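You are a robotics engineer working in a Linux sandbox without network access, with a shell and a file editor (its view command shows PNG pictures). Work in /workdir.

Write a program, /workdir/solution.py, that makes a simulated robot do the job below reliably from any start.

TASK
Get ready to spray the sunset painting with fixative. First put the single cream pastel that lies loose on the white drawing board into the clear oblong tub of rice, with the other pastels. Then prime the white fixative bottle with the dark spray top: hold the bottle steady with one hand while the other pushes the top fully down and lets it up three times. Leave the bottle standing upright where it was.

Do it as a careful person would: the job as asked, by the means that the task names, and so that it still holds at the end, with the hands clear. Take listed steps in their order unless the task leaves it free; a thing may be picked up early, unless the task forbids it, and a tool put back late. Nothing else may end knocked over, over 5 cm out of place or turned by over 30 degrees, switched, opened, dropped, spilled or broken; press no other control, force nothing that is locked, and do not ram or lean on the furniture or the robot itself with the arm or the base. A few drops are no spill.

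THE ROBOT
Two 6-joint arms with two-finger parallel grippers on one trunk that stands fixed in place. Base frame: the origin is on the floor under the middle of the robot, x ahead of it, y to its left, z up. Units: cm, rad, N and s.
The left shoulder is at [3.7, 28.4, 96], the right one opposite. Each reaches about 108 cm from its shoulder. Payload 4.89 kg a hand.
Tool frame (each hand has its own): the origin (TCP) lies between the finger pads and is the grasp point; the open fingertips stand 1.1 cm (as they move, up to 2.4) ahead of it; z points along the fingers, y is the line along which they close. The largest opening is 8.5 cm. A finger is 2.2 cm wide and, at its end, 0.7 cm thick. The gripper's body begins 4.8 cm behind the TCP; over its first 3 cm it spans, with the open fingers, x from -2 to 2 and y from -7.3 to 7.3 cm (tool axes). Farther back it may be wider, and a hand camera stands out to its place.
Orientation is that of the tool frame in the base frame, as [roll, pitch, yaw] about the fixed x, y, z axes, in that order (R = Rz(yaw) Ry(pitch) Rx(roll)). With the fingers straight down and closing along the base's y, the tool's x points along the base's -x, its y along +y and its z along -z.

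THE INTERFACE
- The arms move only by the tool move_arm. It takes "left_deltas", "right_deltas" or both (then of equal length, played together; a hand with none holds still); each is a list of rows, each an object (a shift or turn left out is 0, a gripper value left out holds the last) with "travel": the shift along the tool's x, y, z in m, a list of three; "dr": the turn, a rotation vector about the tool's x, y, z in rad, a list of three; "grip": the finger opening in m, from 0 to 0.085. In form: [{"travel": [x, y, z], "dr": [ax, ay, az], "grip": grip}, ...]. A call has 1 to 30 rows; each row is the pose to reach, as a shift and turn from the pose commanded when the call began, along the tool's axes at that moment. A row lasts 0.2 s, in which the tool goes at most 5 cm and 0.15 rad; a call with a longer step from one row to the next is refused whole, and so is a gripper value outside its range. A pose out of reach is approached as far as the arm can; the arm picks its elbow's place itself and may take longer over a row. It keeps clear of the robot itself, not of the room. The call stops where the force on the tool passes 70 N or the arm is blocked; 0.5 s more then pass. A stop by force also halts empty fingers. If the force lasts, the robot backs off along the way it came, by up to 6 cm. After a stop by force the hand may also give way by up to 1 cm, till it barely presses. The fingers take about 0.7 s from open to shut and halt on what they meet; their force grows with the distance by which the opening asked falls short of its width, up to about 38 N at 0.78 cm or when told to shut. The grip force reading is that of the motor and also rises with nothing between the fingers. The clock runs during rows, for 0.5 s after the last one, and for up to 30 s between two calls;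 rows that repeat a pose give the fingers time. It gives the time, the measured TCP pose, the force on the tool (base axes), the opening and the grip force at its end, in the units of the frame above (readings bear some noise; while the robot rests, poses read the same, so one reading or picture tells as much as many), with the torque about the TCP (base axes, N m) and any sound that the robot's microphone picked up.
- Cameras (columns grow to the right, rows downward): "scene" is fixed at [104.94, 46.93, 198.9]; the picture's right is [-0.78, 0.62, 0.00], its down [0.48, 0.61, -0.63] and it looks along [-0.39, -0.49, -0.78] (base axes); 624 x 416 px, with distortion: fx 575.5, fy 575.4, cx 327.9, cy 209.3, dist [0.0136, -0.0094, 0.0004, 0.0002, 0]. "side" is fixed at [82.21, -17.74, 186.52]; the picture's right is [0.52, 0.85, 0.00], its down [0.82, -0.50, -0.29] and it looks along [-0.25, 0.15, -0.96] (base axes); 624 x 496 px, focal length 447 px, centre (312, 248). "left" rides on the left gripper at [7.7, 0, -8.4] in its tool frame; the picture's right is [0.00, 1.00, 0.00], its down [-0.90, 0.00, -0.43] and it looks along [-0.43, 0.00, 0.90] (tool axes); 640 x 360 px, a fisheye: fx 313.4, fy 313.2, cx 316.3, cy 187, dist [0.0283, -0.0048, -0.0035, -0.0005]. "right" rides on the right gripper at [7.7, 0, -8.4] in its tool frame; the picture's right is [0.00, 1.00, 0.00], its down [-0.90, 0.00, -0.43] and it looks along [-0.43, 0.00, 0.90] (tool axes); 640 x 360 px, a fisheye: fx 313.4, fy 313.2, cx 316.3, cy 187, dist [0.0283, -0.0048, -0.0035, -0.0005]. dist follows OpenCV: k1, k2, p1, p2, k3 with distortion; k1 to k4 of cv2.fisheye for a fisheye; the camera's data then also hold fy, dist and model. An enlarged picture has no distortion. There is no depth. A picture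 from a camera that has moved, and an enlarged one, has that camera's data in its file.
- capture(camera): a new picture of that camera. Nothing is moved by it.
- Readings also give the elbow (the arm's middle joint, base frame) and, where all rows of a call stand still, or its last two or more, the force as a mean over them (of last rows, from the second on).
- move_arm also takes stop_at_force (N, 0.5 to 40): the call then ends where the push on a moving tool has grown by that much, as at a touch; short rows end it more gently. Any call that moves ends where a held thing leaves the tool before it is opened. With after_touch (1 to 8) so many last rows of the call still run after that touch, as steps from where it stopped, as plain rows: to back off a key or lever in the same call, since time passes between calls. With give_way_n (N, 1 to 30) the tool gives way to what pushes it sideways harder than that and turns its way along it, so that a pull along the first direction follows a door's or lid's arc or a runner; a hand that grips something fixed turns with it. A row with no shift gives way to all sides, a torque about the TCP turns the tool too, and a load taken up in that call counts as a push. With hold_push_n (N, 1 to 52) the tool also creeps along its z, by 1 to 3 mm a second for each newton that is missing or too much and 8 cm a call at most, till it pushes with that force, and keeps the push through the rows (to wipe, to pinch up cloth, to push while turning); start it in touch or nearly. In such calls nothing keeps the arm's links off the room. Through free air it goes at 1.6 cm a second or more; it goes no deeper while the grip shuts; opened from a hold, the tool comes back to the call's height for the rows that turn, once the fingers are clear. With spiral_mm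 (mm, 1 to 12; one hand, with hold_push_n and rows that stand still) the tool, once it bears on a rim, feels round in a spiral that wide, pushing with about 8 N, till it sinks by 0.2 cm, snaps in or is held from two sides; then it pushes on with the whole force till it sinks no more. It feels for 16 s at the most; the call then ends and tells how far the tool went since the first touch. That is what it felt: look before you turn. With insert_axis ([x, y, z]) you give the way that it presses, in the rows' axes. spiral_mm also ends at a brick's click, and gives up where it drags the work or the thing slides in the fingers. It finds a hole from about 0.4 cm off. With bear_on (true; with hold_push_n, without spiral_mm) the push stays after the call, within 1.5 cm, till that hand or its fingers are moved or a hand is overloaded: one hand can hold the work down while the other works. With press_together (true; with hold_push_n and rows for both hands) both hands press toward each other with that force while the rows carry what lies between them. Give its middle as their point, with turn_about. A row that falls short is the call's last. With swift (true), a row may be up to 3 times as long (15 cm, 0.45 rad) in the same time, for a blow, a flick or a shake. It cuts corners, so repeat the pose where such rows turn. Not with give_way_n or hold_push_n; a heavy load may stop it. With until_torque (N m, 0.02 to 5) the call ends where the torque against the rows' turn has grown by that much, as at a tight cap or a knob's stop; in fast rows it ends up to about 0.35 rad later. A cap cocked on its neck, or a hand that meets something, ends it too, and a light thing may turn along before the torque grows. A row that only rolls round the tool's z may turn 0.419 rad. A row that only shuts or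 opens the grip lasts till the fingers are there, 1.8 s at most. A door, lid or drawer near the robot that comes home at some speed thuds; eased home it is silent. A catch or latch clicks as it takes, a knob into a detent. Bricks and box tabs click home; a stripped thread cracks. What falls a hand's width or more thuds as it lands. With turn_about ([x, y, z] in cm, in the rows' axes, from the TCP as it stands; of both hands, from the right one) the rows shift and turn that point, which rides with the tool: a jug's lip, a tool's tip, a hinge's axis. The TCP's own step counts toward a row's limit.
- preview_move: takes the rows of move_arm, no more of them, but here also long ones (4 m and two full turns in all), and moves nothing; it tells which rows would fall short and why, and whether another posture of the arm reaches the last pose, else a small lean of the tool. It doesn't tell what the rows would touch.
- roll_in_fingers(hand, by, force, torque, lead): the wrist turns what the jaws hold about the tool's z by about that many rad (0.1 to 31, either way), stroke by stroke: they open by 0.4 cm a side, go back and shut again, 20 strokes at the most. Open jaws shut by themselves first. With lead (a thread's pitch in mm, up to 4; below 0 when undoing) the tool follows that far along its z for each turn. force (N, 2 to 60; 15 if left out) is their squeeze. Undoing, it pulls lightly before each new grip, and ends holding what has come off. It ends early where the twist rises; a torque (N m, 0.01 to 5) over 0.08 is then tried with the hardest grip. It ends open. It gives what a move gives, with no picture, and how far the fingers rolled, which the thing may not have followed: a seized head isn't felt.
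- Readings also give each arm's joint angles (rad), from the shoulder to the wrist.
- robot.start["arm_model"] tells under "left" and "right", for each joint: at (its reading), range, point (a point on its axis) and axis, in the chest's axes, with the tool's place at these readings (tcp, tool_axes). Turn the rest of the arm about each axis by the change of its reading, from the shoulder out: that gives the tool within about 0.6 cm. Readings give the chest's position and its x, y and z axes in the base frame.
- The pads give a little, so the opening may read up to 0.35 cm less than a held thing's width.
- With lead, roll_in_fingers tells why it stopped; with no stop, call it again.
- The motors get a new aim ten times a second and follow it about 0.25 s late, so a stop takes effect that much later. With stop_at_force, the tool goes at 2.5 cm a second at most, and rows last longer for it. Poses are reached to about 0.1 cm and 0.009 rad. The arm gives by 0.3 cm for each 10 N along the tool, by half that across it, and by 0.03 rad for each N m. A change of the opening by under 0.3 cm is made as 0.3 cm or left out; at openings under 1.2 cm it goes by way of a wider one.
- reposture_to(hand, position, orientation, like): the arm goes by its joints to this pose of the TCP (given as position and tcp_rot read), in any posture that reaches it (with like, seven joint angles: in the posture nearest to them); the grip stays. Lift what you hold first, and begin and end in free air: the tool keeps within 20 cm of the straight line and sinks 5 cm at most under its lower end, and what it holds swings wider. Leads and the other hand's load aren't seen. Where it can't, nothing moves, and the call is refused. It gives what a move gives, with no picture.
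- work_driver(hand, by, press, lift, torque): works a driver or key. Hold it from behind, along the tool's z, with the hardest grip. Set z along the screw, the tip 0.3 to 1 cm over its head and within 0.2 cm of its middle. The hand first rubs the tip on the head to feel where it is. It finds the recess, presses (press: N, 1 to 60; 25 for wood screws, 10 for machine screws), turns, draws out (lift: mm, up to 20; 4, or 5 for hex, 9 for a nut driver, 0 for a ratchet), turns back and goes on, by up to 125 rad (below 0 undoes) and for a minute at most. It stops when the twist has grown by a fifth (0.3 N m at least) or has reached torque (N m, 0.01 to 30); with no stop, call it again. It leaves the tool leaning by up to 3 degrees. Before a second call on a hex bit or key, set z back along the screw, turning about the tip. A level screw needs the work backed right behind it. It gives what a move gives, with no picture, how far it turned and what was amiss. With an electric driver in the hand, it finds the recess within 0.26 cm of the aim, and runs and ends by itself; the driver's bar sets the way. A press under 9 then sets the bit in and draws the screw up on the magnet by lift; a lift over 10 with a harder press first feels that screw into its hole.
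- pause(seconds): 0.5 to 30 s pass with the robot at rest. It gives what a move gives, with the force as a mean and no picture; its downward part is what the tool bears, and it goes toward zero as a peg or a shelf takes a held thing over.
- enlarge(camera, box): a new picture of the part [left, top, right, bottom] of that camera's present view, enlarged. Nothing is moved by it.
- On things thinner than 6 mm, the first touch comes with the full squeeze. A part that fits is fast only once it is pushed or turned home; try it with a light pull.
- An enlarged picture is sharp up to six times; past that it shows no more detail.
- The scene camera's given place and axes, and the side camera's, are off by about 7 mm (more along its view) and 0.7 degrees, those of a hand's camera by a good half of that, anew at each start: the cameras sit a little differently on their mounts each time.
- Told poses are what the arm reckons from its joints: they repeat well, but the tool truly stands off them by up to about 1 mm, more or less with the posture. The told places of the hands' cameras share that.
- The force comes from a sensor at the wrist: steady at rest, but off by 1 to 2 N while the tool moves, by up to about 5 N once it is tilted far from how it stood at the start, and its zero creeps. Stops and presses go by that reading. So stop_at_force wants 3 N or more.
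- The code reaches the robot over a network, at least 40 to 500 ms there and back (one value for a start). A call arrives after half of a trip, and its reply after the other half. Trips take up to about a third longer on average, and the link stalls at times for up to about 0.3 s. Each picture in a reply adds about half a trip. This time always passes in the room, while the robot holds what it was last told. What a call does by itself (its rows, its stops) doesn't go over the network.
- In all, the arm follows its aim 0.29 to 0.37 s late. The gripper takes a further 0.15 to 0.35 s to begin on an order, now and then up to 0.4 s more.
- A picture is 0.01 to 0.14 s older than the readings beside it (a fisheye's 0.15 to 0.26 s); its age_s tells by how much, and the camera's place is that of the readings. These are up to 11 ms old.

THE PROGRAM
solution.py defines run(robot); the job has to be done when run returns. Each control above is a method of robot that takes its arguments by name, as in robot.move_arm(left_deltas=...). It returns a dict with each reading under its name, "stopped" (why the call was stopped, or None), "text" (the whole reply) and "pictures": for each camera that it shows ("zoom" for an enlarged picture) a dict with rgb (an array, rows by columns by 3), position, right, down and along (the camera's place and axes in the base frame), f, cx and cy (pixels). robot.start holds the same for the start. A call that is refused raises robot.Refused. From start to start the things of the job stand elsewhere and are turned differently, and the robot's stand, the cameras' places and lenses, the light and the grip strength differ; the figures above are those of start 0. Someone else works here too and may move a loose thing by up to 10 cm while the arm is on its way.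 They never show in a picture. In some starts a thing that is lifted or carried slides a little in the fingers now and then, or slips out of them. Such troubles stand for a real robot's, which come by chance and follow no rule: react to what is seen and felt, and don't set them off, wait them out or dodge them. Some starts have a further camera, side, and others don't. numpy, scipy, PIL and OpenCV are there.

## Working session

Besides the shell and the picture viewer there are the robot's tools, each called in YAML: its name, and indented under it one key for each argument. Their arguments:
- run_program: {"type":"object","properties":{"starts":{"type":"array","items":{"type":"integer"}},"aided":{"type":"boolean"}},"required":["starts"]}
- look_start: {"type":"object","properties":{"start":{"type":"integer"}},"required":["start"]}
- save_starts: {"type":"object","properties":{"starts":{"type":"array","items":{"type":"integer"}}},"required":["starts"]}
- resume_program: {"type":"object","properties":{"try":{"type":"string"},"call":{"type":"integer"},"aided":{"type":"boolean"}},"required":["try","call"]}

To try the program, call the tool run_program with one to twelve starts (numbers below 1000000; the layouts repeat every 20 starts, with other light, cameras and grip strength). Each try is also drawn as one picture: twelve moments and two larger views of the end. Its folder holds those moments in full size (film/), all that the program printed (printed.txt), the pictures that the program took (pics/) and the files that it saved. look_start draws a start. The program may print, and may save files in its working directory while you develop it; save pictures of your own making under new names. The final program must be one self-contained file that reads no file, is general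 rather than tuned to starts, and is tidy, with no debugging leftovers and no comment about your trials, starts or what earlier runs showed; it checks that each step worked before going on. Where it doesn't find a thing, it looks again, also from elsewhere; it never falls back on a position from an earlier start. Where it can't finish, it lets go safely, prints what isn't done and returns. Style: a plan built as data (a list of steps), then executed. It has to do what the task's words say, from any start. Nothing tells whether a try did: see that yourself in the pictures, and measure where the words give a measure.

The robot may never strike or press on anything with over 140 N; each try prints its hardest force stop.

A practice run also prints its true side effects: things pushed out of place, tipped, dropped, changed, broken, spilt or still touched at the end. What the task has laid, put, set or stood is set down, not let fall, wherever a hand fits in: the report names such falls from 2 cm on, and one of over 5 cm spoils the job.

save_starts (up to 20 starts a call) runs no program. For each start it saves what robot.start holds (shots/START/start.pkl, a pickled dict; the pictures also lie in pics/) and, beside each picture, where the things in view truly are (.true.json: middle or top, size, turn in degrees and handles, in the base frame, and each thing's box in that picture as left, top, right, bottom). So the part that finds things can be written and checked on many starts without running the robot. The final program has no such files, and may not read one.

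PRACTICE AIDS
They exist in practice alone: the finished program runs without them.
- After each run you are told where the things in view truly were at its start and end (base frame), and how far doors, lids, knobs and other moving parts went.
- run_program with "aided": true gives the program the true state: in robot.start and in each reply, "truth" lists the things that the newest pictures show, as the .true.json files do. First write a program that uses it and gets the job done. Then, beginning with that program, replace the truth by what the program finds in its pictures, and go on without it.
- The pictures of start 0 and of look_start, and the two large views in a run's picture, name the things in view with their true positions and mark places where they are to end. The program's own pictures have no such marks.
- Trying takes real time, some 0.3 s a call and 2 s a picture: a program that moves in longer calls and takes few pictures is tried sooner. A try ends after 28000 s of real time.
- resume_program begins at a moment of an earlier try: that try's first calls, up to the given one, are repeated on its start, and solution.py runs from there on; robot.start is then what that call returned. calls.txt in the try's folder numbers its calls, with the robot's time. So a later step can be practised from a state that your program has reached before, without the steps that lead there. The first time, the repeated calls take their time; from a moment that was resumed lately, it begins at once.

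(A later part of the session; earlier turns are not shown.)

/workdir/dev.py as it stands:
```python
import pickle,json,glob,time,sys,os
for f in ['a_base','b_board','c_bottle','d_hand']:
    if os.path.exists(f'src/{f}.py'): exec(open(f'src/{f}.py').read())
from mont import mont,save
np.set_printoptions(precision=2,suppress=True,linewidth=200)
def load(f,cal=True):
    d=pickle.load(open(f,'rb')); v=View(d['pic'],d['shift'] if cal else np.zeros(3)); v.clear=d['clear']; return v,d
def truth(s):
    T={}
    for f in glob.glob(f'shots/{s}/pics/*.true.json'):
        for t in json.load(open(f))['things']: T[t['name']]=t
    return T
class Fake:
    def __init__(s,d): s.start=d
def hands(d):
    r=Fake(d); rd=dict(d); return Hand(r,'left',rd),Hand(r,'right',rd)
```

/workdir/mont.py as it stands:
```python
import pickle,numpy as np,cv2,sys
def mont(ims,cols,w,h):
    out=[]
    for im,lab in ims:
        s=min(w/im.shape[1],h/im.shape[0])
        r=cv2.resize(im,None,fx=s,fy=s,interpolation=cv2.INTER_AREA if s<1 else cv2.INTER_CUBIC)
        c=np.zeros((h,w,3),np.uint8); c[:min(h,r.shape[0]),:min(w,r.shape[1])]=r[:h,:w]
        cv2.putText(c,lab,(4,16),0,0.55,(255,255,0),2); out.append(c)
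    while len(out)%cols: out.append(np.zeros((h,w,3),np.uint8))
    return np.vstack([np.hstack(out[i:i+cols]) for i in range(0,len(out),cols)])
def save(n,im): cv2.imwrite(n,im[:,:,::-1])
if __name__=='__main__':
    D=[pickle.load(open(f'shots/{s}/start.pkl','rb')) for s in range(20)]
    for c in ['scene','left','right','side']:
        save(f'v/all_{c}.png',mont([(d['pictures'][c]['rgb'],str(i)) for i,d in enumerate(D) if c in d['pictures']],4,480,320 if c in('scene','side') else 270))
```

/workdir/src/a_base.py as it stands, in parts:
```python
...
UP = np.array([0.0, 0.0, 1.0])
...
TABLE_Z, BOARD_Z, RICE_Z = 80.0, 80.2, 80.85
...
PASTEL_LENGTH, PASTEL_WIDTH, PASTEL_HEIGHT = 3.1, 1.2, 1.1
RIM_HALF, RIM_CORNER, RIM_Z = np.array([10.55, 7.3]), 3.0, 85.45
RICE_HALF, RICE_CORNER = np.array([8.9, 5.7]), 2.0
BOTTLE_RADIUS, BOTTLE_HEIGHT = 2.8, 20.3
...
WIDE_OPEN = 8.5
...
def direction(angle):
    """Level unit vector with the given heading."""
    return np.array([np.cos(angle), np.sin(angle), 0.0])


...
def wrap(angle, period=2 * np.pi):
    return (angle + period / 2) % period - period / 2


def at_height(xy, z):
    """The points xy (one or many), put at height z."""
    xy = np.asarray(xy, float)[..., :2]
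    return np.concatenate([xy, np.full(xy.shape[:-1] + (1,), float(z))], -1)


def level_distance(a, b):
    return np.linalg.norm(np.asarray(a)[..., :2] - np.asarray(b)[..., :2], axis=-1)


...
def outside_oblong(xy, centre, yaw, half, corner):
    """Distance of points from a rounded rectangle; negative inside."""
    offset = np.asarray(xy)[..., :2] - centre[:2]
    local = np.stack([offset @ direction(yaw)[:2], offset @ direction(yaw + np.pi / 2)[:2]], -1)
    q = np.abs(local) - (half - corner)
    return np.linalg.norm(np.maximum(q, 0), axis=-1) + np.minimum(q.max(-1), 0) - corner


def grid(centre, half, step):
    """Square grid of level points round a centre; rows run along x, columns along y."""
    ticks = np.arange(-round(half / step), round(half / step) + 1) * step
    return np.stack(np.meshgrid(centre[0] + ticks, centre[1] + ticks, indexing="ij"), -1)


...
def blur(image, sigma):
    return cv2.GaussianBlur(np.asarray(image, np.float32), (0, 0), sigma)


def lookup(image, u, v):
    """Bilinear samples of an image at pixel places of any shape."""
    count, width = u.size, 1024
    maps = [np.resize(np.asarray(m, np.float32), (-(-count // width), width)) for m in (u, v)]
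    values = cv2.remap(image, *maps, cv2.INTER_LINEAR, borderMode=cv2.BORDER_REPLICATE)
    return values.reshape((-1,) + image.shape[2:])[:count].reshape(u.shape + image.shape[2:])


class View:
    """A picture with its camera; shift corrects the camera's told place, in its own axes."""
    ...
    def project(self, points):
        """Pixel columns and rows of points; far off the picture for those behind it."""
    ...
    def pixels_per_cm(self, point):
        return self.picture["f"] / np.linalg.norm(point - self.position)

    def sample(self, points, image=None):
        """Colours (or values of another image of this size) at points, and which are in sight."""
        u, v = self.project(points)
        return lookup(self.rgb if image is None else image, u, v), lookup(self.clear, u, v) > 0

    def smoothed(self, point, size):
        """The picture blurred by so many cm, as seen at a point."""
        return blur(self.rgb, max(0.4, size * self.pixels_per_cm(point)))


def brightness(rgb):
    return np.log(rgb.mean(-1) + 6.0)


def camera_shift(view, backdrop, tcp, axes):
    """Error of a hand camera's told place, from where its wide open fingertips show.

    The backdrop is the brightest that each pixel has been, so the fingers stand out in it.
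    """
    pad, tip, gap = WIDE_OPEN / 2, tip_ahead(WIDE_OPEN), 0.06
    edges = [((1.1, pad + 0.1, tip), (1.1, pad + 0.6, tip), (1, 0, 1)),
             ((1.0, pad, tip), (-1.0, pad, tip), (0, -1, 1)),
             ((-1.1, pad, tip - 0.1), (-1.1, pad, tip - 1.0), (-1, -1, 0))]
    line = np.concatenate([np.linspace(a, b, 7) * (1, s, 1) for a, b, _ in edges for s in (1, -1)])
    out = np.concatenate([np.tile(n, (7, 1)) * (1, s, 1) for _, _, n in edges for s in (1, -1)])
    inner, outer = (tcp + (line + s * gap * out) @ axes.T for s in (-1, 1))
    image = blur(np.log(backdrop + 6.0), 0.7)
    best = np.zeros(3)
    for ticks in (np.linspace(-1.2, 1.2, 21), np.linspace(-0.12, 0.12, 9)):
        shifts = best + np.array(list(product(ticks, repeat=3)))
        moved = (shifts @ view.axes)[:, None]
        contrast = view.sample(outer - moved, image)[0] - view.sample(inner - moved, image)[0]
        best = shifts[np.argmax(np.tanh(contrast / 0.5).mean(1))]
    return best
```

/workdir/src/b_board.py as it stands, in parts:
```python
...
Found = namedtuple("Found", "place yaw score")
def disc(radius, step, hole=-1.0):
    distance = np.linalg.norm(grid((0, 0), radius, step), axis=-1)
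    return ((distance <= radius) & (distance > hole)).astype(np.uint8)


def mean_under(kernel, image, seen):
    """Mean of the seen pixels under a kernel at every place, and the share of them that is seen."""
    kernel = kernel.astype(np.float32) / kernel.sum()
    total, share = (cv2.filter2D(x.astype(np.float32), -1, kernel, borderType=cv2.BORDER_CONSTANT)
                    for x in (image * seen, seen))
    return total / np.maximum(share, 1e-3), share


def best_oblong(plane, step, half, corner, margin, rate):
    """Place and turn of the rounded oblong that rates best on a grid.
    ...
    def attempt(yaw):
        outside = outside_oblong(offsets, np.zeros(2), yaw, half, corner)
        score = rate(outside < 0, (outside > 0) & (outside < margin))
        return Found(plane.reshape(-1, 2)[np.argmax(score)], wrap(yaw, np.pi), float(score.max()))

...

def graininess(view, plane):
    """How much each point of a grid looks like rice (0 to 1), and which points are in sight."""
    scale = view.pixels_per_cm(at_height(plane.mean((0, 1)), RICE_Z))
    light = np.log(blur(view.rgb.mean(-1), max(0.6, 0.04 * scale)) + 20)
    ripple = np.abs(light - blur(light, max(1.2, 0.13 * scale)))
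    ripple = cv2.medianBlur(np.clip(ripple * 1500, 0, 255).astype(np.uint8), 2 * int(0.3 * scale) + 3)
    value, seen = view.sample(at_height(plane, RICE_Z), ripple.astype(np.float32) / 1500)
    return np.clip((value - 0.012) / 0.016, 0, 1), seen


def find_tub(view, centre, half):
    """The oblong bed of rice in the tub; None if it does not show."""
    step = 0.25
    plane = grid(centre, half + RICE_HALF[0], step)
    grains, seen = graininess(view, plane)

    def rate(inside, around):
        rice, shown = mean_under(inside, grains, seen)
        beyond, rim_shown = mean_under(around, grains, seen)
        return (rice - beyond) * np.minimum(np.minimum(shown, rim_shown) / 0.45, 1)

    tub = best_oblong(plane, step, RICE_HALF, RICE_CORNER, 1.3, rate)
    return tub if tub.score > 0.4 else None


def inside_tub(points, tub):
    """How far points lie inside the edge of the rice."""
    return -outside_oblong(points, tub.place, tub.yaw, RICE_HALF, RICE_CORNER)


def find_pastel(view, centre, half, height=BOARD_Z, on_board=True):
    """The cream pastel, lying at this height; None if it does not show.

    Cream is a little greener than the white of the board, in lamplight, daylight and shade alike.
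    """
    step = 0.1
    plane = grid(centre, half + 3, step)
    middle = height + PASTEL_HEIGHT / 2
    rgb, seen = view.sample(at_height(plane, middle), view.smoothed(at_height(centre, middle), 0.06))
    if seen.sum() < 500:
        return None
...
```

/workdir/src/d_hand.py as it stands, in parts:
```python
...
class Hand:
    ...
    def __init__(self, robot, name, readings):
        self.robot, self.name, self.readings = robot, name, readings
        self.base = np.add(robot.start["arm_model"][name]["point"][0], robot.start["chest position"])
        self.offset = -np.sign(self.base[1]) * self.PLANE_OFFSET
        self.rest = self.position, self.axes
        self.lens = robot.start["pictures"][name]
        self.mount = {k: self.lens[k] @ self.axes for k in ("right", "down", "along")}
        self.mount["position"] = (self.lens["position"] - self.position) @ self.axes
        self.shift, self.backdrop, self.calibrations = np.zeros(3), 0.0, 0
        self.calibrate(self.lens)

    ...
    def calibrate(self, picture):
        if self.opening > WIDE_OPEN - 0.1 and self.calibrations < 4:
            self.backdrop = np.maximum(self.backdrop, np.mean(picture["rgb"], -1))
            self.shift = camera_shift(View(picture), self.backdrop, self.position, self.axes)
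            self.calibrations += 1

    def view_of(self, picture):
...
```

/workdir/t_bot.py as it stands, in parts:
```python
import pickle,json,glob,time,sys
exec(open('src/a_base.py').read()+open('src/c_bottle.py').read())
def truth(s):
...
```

View /workdir/v/a.png

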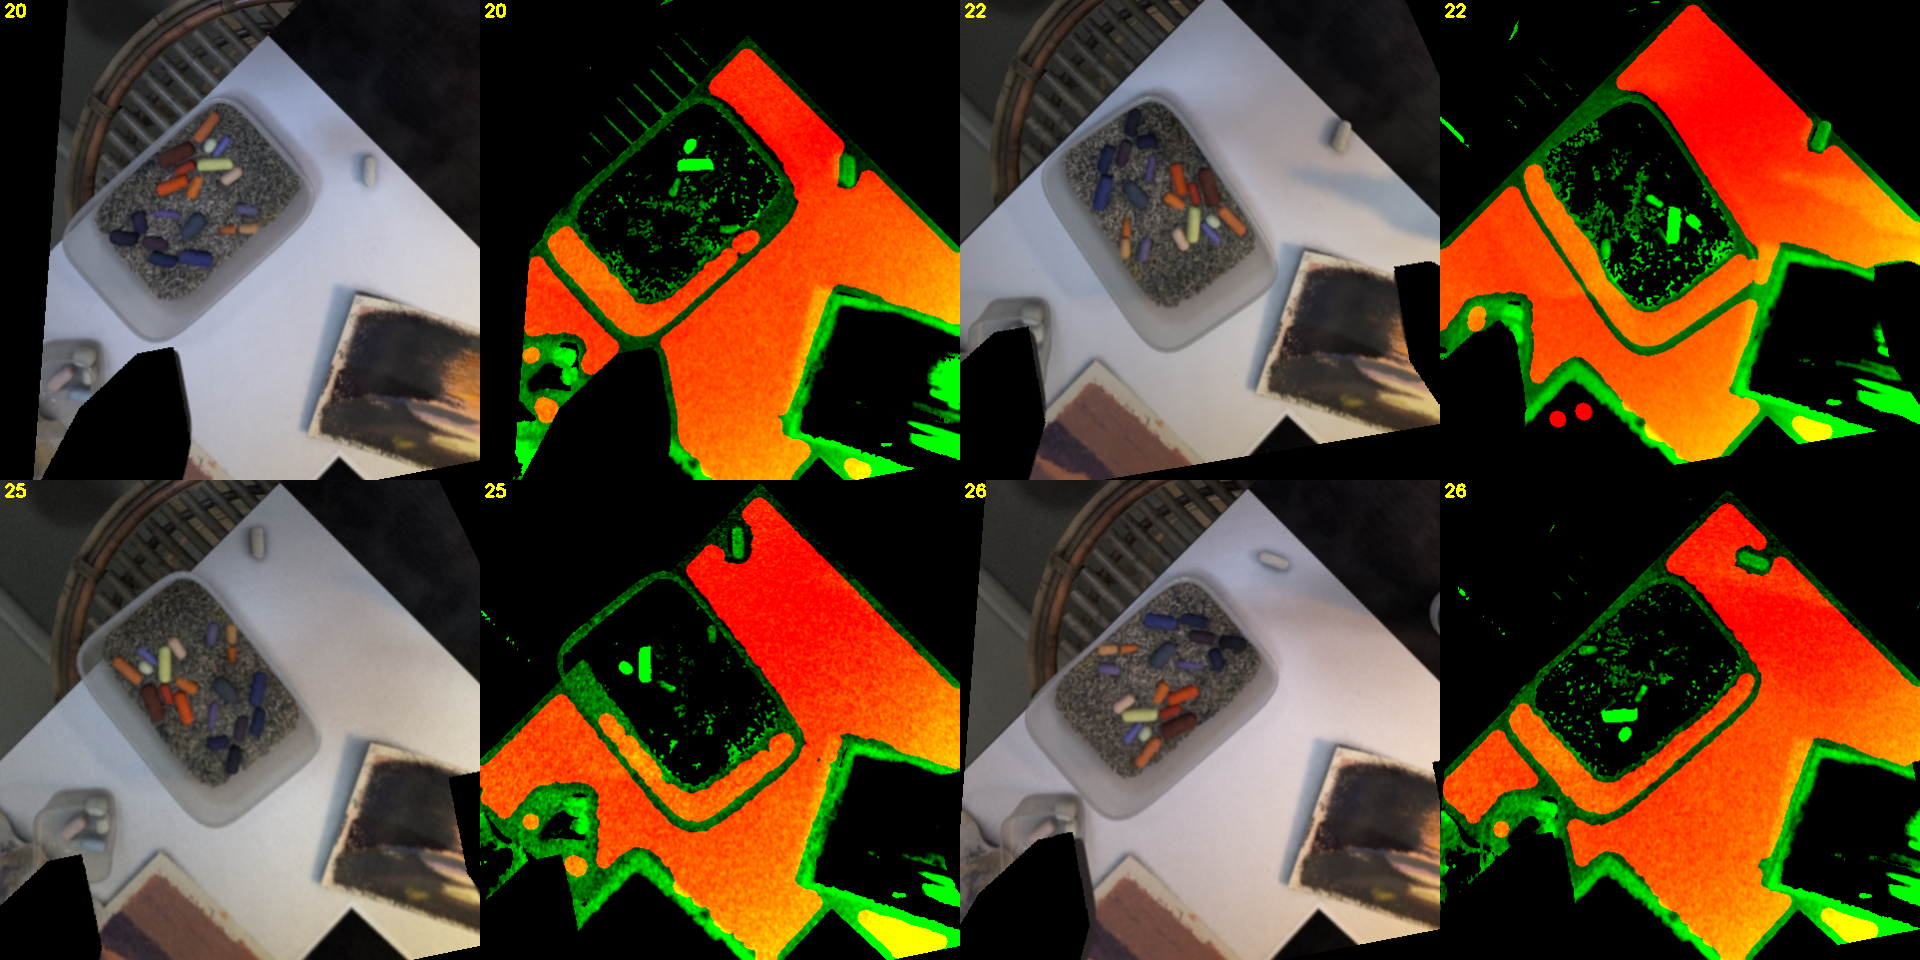

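```bash
cd /workdir && python - <<'E'
s=open('src/b_board.py').read()
a=s.index('def graininess')
s=s[:a]+'''def graininess(view, plane):
    """How much each point of a grid looks like rice (0 to 1), and which points are in sight."""
    scale = view.pixels_per_cm(plane.mean((0, 1)))
    light = np.log(blur(view.rgb.mean(-1), max(0.6, 0.04 * scale)) + 20)
    ripple = np.abs(light - blur(light, max(1.2, 0.13 * scale)))
    ripple = median_blur(ripple, 0.0, 0.17, int(0.3 * scale) + 1)
    value, seen = view.sample(plane, ripple)
    return np.clip((value - 0.012) / 0.016, 0, 1), seen


def shades(view, plane, smoothing):
    """Lightness, warmth (red over blue) and tint (green over both) on a grid, and what is in sight."""
    rgb, seen = view.sample(plane, view.smoothed(plane.mean((0, 1)), smoothing))
    red, green, blue = np.moveaxis(np.log(rgb + 4), -1, 0)
    return brightness(rgb), red - blue, 2 * green - 1.1 * red - 0.9 * blue, seen


def find_tub(view, centre, half):
    """The oblong bed of rice in the tub; None if it does not show."""
    step = 0.2
    plane = at_height(grid(centre, half + RICE_HALF[0], step), RICE_Z)
    grains, seen = graininess(view, plane)

    def rate(inside, around):
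        rice, shown = mean_under(inside, grains, seen)
        beyond, rim_shown = mean_under(around, grains, seen)
        return (rice - beyond) * np.minimum(np.minimum(shown, rim_shown) / 0.55, 1)

    tub = best_oblong(plane, step, RICE_HALF, RICE_CORNER, 1.0, rate)
    return tub if tub.score > TUB_MIN else None


def in_tub(points, tub):
    return outside_oblong(points, tub.place, tub.yaw, RICE_HALF, RICE_CORNER) < 0


def free_spots(view, tub):
    """Points on the rice, those with the most bare rice round them first, and that room in cm."""
    step = 0.2
    plane = at_height(grid(tub.place, RICE_HALF[0] + 2, step), RICE_Z)
    light, warmth, tint, seen = shades(view, plane + 0.4 * UP, 0.2)
    rice = seen & in_tub(plane, tub)
    colour = np.stack([light / 3, 0.6 * warmth, tint], -1)
    bare = rice & (np.linalg.norm(colour - np.median(colour[rice], 0), axis=-1) < 0.18)
    bare &= graininess(view, plane)[0] > 0.5
    room = step * ndimage.distance_transform_edt(bare)[::2, ::2].ravel()
    spots = plane[::2, ::2].reshape(-1, 3)
    order = np.argsort(0.06 * level_distance(spots, tub.place) - np.minimum(room, 2.4))
    return [(spots[i], room[i]) for i in order if room[i] > 0.5]


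def cream_on_board(view, plane, step):
    """How much each point looks like cream on the white board, and how little it lies loose there.

    Cream is a little greener than the board, in lamplight, daylight and shade alike.
    """
    light, warmth, tint, seen = shades(view, plane, 0.06)
    pale = seen & (light > np.percentile(brightness(view.rgb), 97) - 1.0)
    even = blur(np.abs(tint - blur(tint, 3)) + np.abs(light - blur(light, 3)) / 3, 2) < 0.016
    board = cv2.morphologyEx((pale & even).astype(np.uint8), cv2.MORPH_OPEN, disc(0.8, step)) > 0
    if board.sum() < 200:
        return np.zeros(seen.shape), 0.0, seen

    def against_board(channel):
        usual = np.median(channel[board])
        return channel - usual - blur((channel - usual) * board, 25) / (blur(board, 25) + 0.02)

    cream = np.interp(against_board(tint), [0.015, 0.05, 0.11, 0.16], [0, 1, 1, 0])
    cream *= pale & (np.abs(against_board(warmth) - 0.1) < 0.3)
    ring = disc(3.4, step, hole=2.2)
    bare, clutter = mean_under(ring, board, seen)[0], mean_under(ring, pale & ~board, seen)[0]
    return cream, np.maximum(clutter - 0.2, 0) + 2 * np.maximum(0.25 - bare, 0), seen


def cream_on_dark(view, plane, step):
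    """The same for rice or wood, where the pastel is much lighter than the ground and has no hue."""
    light, warmth, tint, seen = shades(view, plane, 0.1)
    lighter = light - median_blur(light, 2.0, 5.6, round(2.5 / step))
    warmer = warmth - median_blur(warmth, -1.0, 1.0, round(2.5 / step))
    cream = np.interp(lighter, [0.3, 0.5], [0, 1]) * np.interp(warmer, [0.08, 0.18], [1, 0])
    return cream * np.interp(np.abs(tint), [0.08, 0.13], [1, 0]), 0.0, seen


def find_pastel(view, centre, half, ground, allowed=None):
    """The cream pastel lying on the board, the rice or the table; None if it does not show."""
    step = 0.1
    plane = at_height(grid(centre, half + 3, step), ground)
    cue = cream_on_board if ground == BOARD_Z else cream_on_dark
    cream, doubt, seen = cue(view, plane + PASTEL_HEIGHT / 2 * UP, step)
    doubt = doubt + (np.abs(plane[..., :2] - centre[:2]).max(-1) > half)
    if allowed is not None:
        doubt = doubt + ~allowed(plane)

    def rate(inside, around):
        body, shown = mean_under(inside, cream, seen)
        return (body - mean_under(around, cream, seen)[0]) * np.minimum(shown / 0.7, 1) - doubt

    pastel = best_oblong(plane, step, np.array([PASTEL_LENGTH, PASTEL_WIDTH]) / 2, 0.45, 0.6, rate)
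    return pastel if pastel.score > PASTEL_MIN else None
PASTEL_MIN=TUB_MIN=-9
'''
s=s.replace("plane.reshape(-1, 2)[np.argmax(score)]","plane.reshape(-1, 3)[np.argmax(score)]")
open('src/b_board.py','w').write(s)
s=open('src/a_base.py').read()
s=s.replace("np.array([8.9, 5.7]), 2.0","np.array([9.6, 6.4]), 1.8")
s=s.replace('''def lookup(''','''def median_blur(image, low, high, radius):
    """Median over a square of pixels, for values from low to high."""
    levels = np.clip((image - low) / (high - low) * 255 + 0.5, 0, 255).astype(np.uint8)
    return cv2.medianBlur(levels, 2 * radius + 1).astype(np.float32) / 255 * (high - low) + low


def lookup(''')
s=s.replace('''    The backdrop is the brightest that each pixel has been, so the fingers stand out in it.
''','''    The backdrop is the brightest that each pixel has been, so the fingers stand out in it.
    Gives None where one of them does not stand out well enough.
''')
s=s.replace('''        best = shifts[np.argmax(np.tanh(contrast / 0.5).mean(1))]
    return best
''','''        match = np.tanh(contrast / 0.5).reshape(len(shifts), len(edges), 2, -1).mean((1, 3))
        index = np.argmax(match.sum(1))
        best = shifts[index]
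    return best if match[index].min() > 0.7 else None
''')
s=s.replace("(np.linspace(-1.2, 1.2, 21), np.linspace(-0.12, 0.12, 9))","(np.linspace(-1.44, 1.44, 25), np.linspace(-0.12, 0.12, 9))")
open('src/a_base.py','w').write(s)
s=open('src/d_hand.py').read()
s=s.replace("self.shift, self.backdrop, self.calibrations = np.zeros(3), 0.0, 0","self.shift, self.backdrop, self.calibrations = np.zeros(3), 0.0, 0")
s=s.replace('''        if self.opening > WIDE_OPEN - 0.1 and self.calibrations < 4:
            self.backdrop = np.maximum(self.backdrop, np.mean(picture["rgb"], -1))
            self.shift = camera_shift(View(picture), self.backdrop, self.position, self.axes)
            self.calibrations += 1
''','''        if self.opening > WIDE_OPEN - 0.1 and self.calibrations < 3:
            self.backdrop = np.maximum(self.backdrop, np.mean(picture["rgb"], -1))
            shift = camera_shift(View(picture), self.backdrop, self.position, self.axes)
            if shift is not None:
                self.shift, self.calibrations = shift, self.calibrations + 1
''')
open('src/d_hand.py','w').write(s)
E
cat > t4.py <<'E'
from dev import *
ims=[]
def err(f,U): return f'{f.place[:2]-U["centre"][:2]} {np.degrees(wrap(f.yaw-np.radians(U["yaw"]),np.pi)):.0f} ({f.score:.2f})'
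for r in sorted(glob.glob('runs/004_*')):
    out=[];t=time.time()
    for n,half in [('survey_wide',20),('over',12),('after',6)]:
        v,d=load(f'{r}/{n}.pkl'); U=d['truth']['rice tub']; C=np.array(U['centre'][:2])
        f=find_tub(v,C+[.3*half,-.2*half],half); out.append(f'{n} '+err(f,U))
        if n!='after':
            sp=free_spots(v,f); g=at_height(grid(C,12,.1),RICE_Z); im=np.clip(v.sample(g)[0]*1.4,0,255).astype('u1').copy()
            for p,room in sp[:12][::-1]: cv2.circle(im,tuple(((p[:2]-C)*10+120)[::-1].astype(int).tolist()),int(room*10),(0,255,0) if p is sp[0][0] else (255,0,0),1)
            ims.append((im,r[-2:]+n))
    v,d=load(f'{r}/survey_wide.pkl'); U=d['truth']['rice tub']; v.clear=v.clear.copy()
    u,w=v.project(at_height([np.array(U['centre'])+8*direction(a) for a in np.arange(12)*.52],RICE_Z)); cv2.fillConvexPoly(v.clear,cv2.convexHull(np.c_[u,w].astype('i4')),0)
    print(r[-2:],*out,'masked',round(find_tub(v,C,25).score,2),round(time.time()-t,1))
    out=[];t=time.time()
    for n,half in [('survey_wide',26),('survey_pastel',15),('hover',6),('after',10)]:
        v,d=load(f'{r}/{n}.pkl'); U=d['truth']['cream pastel']; C=np.array(U['centre'][:2]); T=d['truth']['rice tub']; tub=Found(np.array(T['centre']),np.radians(T['yaw']),1)
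        ok=(lambda p:in_tub(p,tub)) if n=='after' else (lambda p:~in_tub(p,tub)); G=RICE_Z if n=='after' else BOARD_Z
        f=find_pastel(v,C+[.3*half,-.2*half],half,G,ok)
        f2=find_pastel(v,C+[.3*half,-.2*half],half,G,lambda p:ok(p)&(level_distance(p,C)>2.5))
        out.append(f'{n} '+err(f,U)+f' 2nd {f2.score:.2f}')
        if n=='survey_wide': out.append('rice %.2f wood %.2f'%(find_pastel(v,tub.place,12,RICE_Z,lambda p:in_tub(p,tub)).score,find_pastel(v,tub.place,30,TABLE_Z,lambda p:~in_tub(p,tub)).score))
    print('     ',*out,round(time.time()-t,1))
save('v/a.png',mont(ims,7,260,260))
E
python t4.py
```

```text
20 survey_wide [0. 0.] 0 (0.67) over [-0.2 -0.2] -2 (0.80) after [0.4 0.2] 0 (0.65) masked 0.44 1.9
      survey_wide [-0.1 -0.2] 0 (0.73) 2nd 0.68 rice 0.28 wood 0.61 survey_pastel [-0.1 -0.1] 0 (0.73) 2nd 0.06 hover [0. 0.] 0 (0.79) 2nd 0.00 after [0.1 0.1] -1 (0.95) 2nd 0.21 9.2
21 survey_wide [ 0.4 -0.4] 1 (0.74) over [ 0. -0.] 1 (0.75) after [0.2 0. ] -1 (0.75) masked 0.35 1.8
      survey_wide [ 0.2 -0.2] 0 (0.92) 2nd 0.54 rice 0.37 wood 0.46 survey_pastel [ 0.2 -0.2] 0 (0.91) 2nd 0.57 hover [ 0.1 -0.1] 0 (0.89) 2nd 0.08 after [ 0.4 -8.8] 38 (0.51) 2nd 0.51 9.1
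22 survey_wide [0.2 0.2] 2 (0.77) over [0.2 0. ] 0 (0.74) after [0.2 0. ] 0 (0.79) masked 0.43 1.9
      survey_wide [ 0.1 -0.1] -0 (0.78) 2nd 0.69 rice 0.40 wood 0.83 survey_pastel [ 0.1 -0.1] 2 (0.78) 2nd 0.58 hover [0.1 0.2] -0 (0.76) 2nd 0.26 after [0.1 0. ] 3 (0.87) 2nd 0.06 9.1
23 survey_wide [ 0.  -0.2] 0 (0.71) over [ 0.2 -0.2] -2 (0.69) after [0. 0.] 0 (0.79) masked 0.44 1.9
      survey_wide [-0.1 -0.3] -0 (0.82) 2nd 0.58 rice 0.48 wood 0.68 survey_pastel [-0.1 -0.3] -0 (0.89) 2nd 0.20 hover [-0.2 -0.3] -0 (0.86) 2nd 0.12 after [-0.1 -0.1] -2 (0.89) 2nd 0.19 8.9
24 survey_wide [ 0.2 -0.2] -2 (0.77) over [ 0.6 -0.2] 0 (0.66) after [0. 0.] 0 (0.74) masked 0.41 1.8
      survey_wide [-0.1 -0.1] 1 (0.85) 2nd 0.56 rice 0.42 wood 0.47 survey_pastel [-0.1 -0.1] 1 (0.87) 2nd 0.36 hover [0.  0.1] -1 (0.87) 2nd 0.07 after [-0.1 -0.1] 3 (0.88) 2nd 0.41 8.1
25 survey_wide [0.2 0.2] -1 (0.72) over [0.2 0.2] -1 (0.47) after [0.4 0.2] -1 (0.72) masked 0.44 1.4
      survey_wide [0.1 0.1] 1 (0.84) 2nd 0.54 rice 0.59 wood 0.68 survey_pastel [0.1 0. ] 1 (0.87) 2nd 0.31 hover [0.2 0.1] 1 (0.87) 2nd 0.11 after [0.3 0.1] -2 (0.94) 2nd 0.58 7.0
26 survey_wide [0. 0.] 1 (0.68) over [0.2 0.2] 3 (0.63) after [0.2 0. ] 1 (0.69) masked 0.43 1.4
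      survey_wide [-0.2 -0.1] -2 (0.87) 2nd 0.57 rice 0.24 wood 0.64 survey_pastel [-0.2 -0.1] 0 (0.88) 2nd 0.15 hover [-0.2 -0.1] -2 (0.91) 2nd 0.06 after [-0.2  0. ] 4 (0.81) 2nd 0.23 8.1
27 survey_wide [0.2 0. ] 1 (0.77) over [0.  0.2] 1 (0.68) after [0.2 0.2] 1 (0.73) masked 0.41 1.8
      survey_wide [0.  0.1] 1 (0.88) 2nd 0.56 rice 0.43 wood 0.47 survey_pastel [0.  0.1] 1 (0.90) 2nd 0.53 hover [0.  0.1] 1 (0.91) 2nd 0.13 after [0.1 0.2] -4 (0.90) 2nd 0.08 9.0
29 survey_wide [0.2 0.4] 3 (0.78) over [0.  0.2] 3 (0.75) after [0.2 0.2] 1 (0.77) masked 0.42 1.8
      survey_wide [-0.1  0. ] -2 (0.85) 2nd 0.55 rice 0.17 wood 0.65 survey_pastel [-0.1  0.1] 0 (0.84) 2nd 0.28 hover [0.1 0.2] 0 (0.78) 2nd 0.04 after [0.  0.3] -1 (0.88) 2nd 0.07 8.8
30 survey_wide [-0.2  0. ] -1 (0.68) over [-0.2 -0.2] -3 (0.66) after [0. 0.] 1 (0.79) masked 0.41 1.7
      survey_wide [-0.4 -0.1] -1 (0.91) 2nd 0.57 rice 0.50 wood 0.78 survey_pastel [-0.4 -0.1] -1 (0.95) 2nd 0.30 hover [-0.3 -0.3] -1 (0.94) 2nd 0.23 after [-0.1  0. ] 1 (0.93) 2nd 0.07 8.8
```

View /workdir/v/a.png

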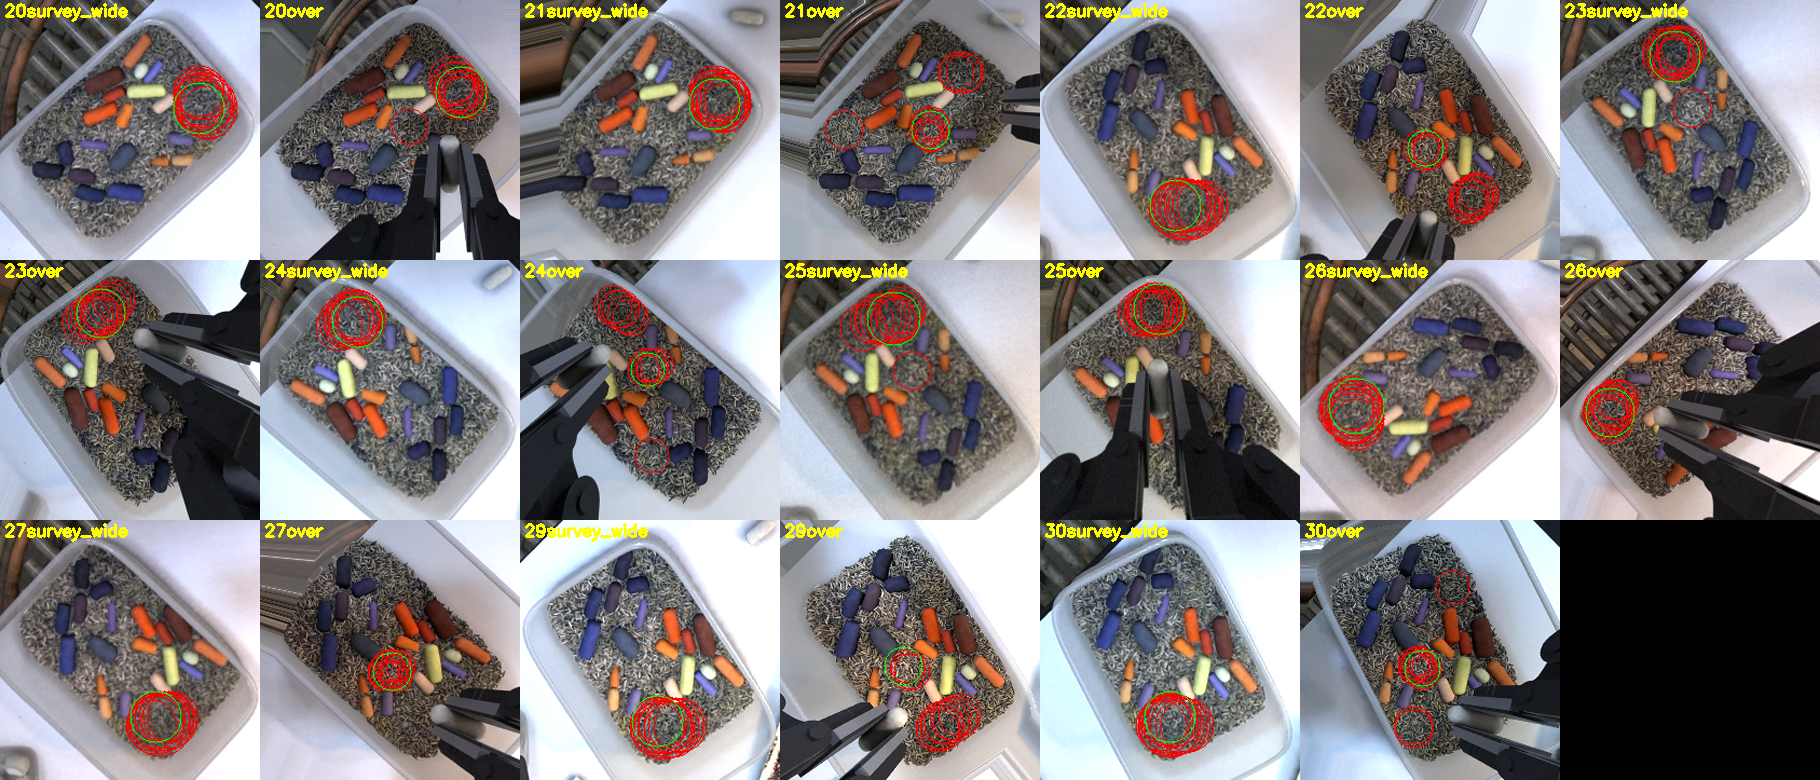

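```bash
cd /workdir && cat > t5.py <<'E'
from dev import *
ims=[]
def crop(v,f,lab):
    g=at_height(grid(f.place,6,.06),f.place[2]+.55); im=np.clip(v.sample(g)[0]*1.2,0,255).astype('u1').copy()
    im[np.abs(outside_oblong(g,f.place,f.yaw,np.array([1.8,.85]),.5))<.04]=(255,0,0); ims.append((im,f'{lab} {f.score:.2f}'))
for r in sorted(glob.glob('runs/004_*')):
    v,d=load(f'{r}/survey_wide.pkl'); U=d['truth']['cream pastel']; C=np.array(U['centre'][:2]); T=d['truth']['rice tub']; tub=Found(np.array(T['centre']),np.radians(T['yaw']),1)
    ok=lambda p:~in_tub(p,tub)
    crop(v,find_pastel(v,tub.place,28,BOARD_Z,ok),r[-2:]+'true')
    crop(v,find_pastel(v,tub.place,28,BOARD_Z,lambda p:ok(p)&(level_distance(p,C)>2.5)),r[-2:]+'2nd')
    crop(v,find_pastel(v,tub.place,28,TABLE_Z,ok),r[-2:]+'wood')
    crop(v,find_pastel(v,tub.place,12,RICE_Z,lambda p:in_tub(p,tub)),r[-2:]+'rice')
save('v/a.png',mont(ims,8,200,200))
E
python t5.py
```

```text
(no output)
```

View /workdir/v/a.png

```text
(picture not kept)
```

```bash
cd /workdir && python - <<'E'
s=open('src/b_board.py').read()
s=s.replace('''    doubt = doubt + (np.abs(plane[..., :2] - centre[:2]).max(-1) > half)
''','''    more_cream, shown = mean_under(disc(2.9, step, hole=2.0), cream, seen)
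    doubt = doubt + 2 * more_cream + 0.6 * np.maximum(0.85 - shown, 0)
    doubt = doubt + (np.abs(plane[..., :2] - centre[:2]).max(-1) > half)
''')
s=s.replace('''def in_tub(points, tub):
    return outside_oblong(points, tub.place, tub.yaw, RICE_HALF, RICE_CORNER) < 0''','''def in_tub(points, tub):
    return outside_oblong(points, tub.place, tub.yaw, RICE_HALF, RICE_CORNER) < -0.6''')
open('src/b_board.py','w').write(s)
s=open('t4.py').read()
a=s.index("    for n,half in [('survey_wide',20)"); b=s.index("    out=[];t=time.time()\n    for n,half in [('survey_wide',26)")
open('t6.py','w').write((s[:a]+s[b:]).replace("print('     '","print(r[-2:]").replace("save('v/a.png',mont(ims,7,260,260))",""))
E
python t6.py
```

```text
20 survey_wide [-0.1 -0.2] 0 (0.73) 2nd 0.33 rice 0.11 wood 0.54 survey_pastel [-0.1 -0.1] 0 (0.72) 2nd 0.00 hover [0. 0.] 0 (0.75) 2nd -0.01 after [0.1 0.1] -1 (0.95) 2nd 0.12 9.3
21 survey_wide [ 0.2 -0.2] 0 (0.91) 2nd 0.36 rice 0.07 wood 0.45 survey_pastel [ 0.2 -0.2] 0 (0.90) 2nd 0.35 hover [ 0.1 -0.1] 0 (0.87) 2nd 0.00 after [ 0.7 -8.2] -76 (0.05) 2nd 0.05 9.0
22 survey_wide [ 0.1 -0.1] -0 (0.78) 2nd 0.39 rice 0.15 wood 0.68 survey_pastel [ 0.1 -0.1] 2 (0.78) 2nd 0.30 hover [0.1 0.2] -0 (0.76) 2nd 0.07 after [0.1 0. ] 3 (0.87) 2nd 0.06 9.2
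23 survey_wide [-0.1 -0.3] -0 (0.80) 2nd 0.31 rice 0.08 wood 0.47 survey_pastel [-0.1 -0.3] -0 (0.88) 2nd 0.14 hover [-0.2 -0.3] -0 (0.86) 2nd 0.00 after [-0.1 -0.1] -2 (0.86) 2nd 0.10 9.1
24 survey_wide [-0.1 -0.1] 1 (0.84) 2nd 0.29 rice 0.24 wood 0.46 survey_pastel [-0.1 -0.1] 1 (0.85) 2nd 0.11 hover [0.  0.1] -1 (0.87) 2nd 0.00 after [-0.1 -0.1] 3 (0.86) 2nd 0.08 9.0
25 survey_wide [0.1 0.1] 1 (0.81) 2nd 0.37 rice 0.12 wood 0.51 survey_pastel [0.1 0.1] 1 (0.86) 2nd 0.20 hover [0.2 0.1] 1 (0.85) 2nd 0.04 after [0.3 0.1] -2 (0.91) 2nd 0.05 9.2
26 survey_wide [-0.2 -0.1] -2 (0.84) 2nd 0.32 rice 0.07 wood 0.47 survey_pastel [-0.2 -0.1] 0 (0.86) 2nd 0.09 hover [-0.2 -0.1] -2 (0.88) 2nd 0.00 after [-0.2  0. ] 4 (0.81) 2nd 0.09 9.1
27 survey_wide [0.  0.1] 1 (0.86) 2nd 0.37 rice 0.11 wood 0.36 survey_pastel [0.  0.1] 1 (0.88) 2nd 0.20 hover [0.  0.1] 1 (0.89) 2nd 0.00 after [0.1 0.2] -4 (0.90) 2nd 0.07 9.2
29 survey_wide [-0.1  0. ] -2 (0.85) 2nd 0.31 rice 0.17 wood 0.44 survey_pastel [-0.1  0.1] 0 (0.83) 2nd 0.17 hover [0.1 0.2] 0 (0.76) 2nd 0.00 after [0.  0.3] -1 (0.88) 2nd 0.07 9.6
30 survey_wide [-0.4 -0.1] -1 (0.91) 2nd 0.31 rice 0.14 wood 0.63 survey_pastel [-0.4 -0.1] -1 (0.95) 2nd 0.25 hover [-0.3 -0.3] -1 (0.94) 2nd 0.00 after [-0.1  0. ] 1 (0.93) 2nd 0.07 9.6
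```

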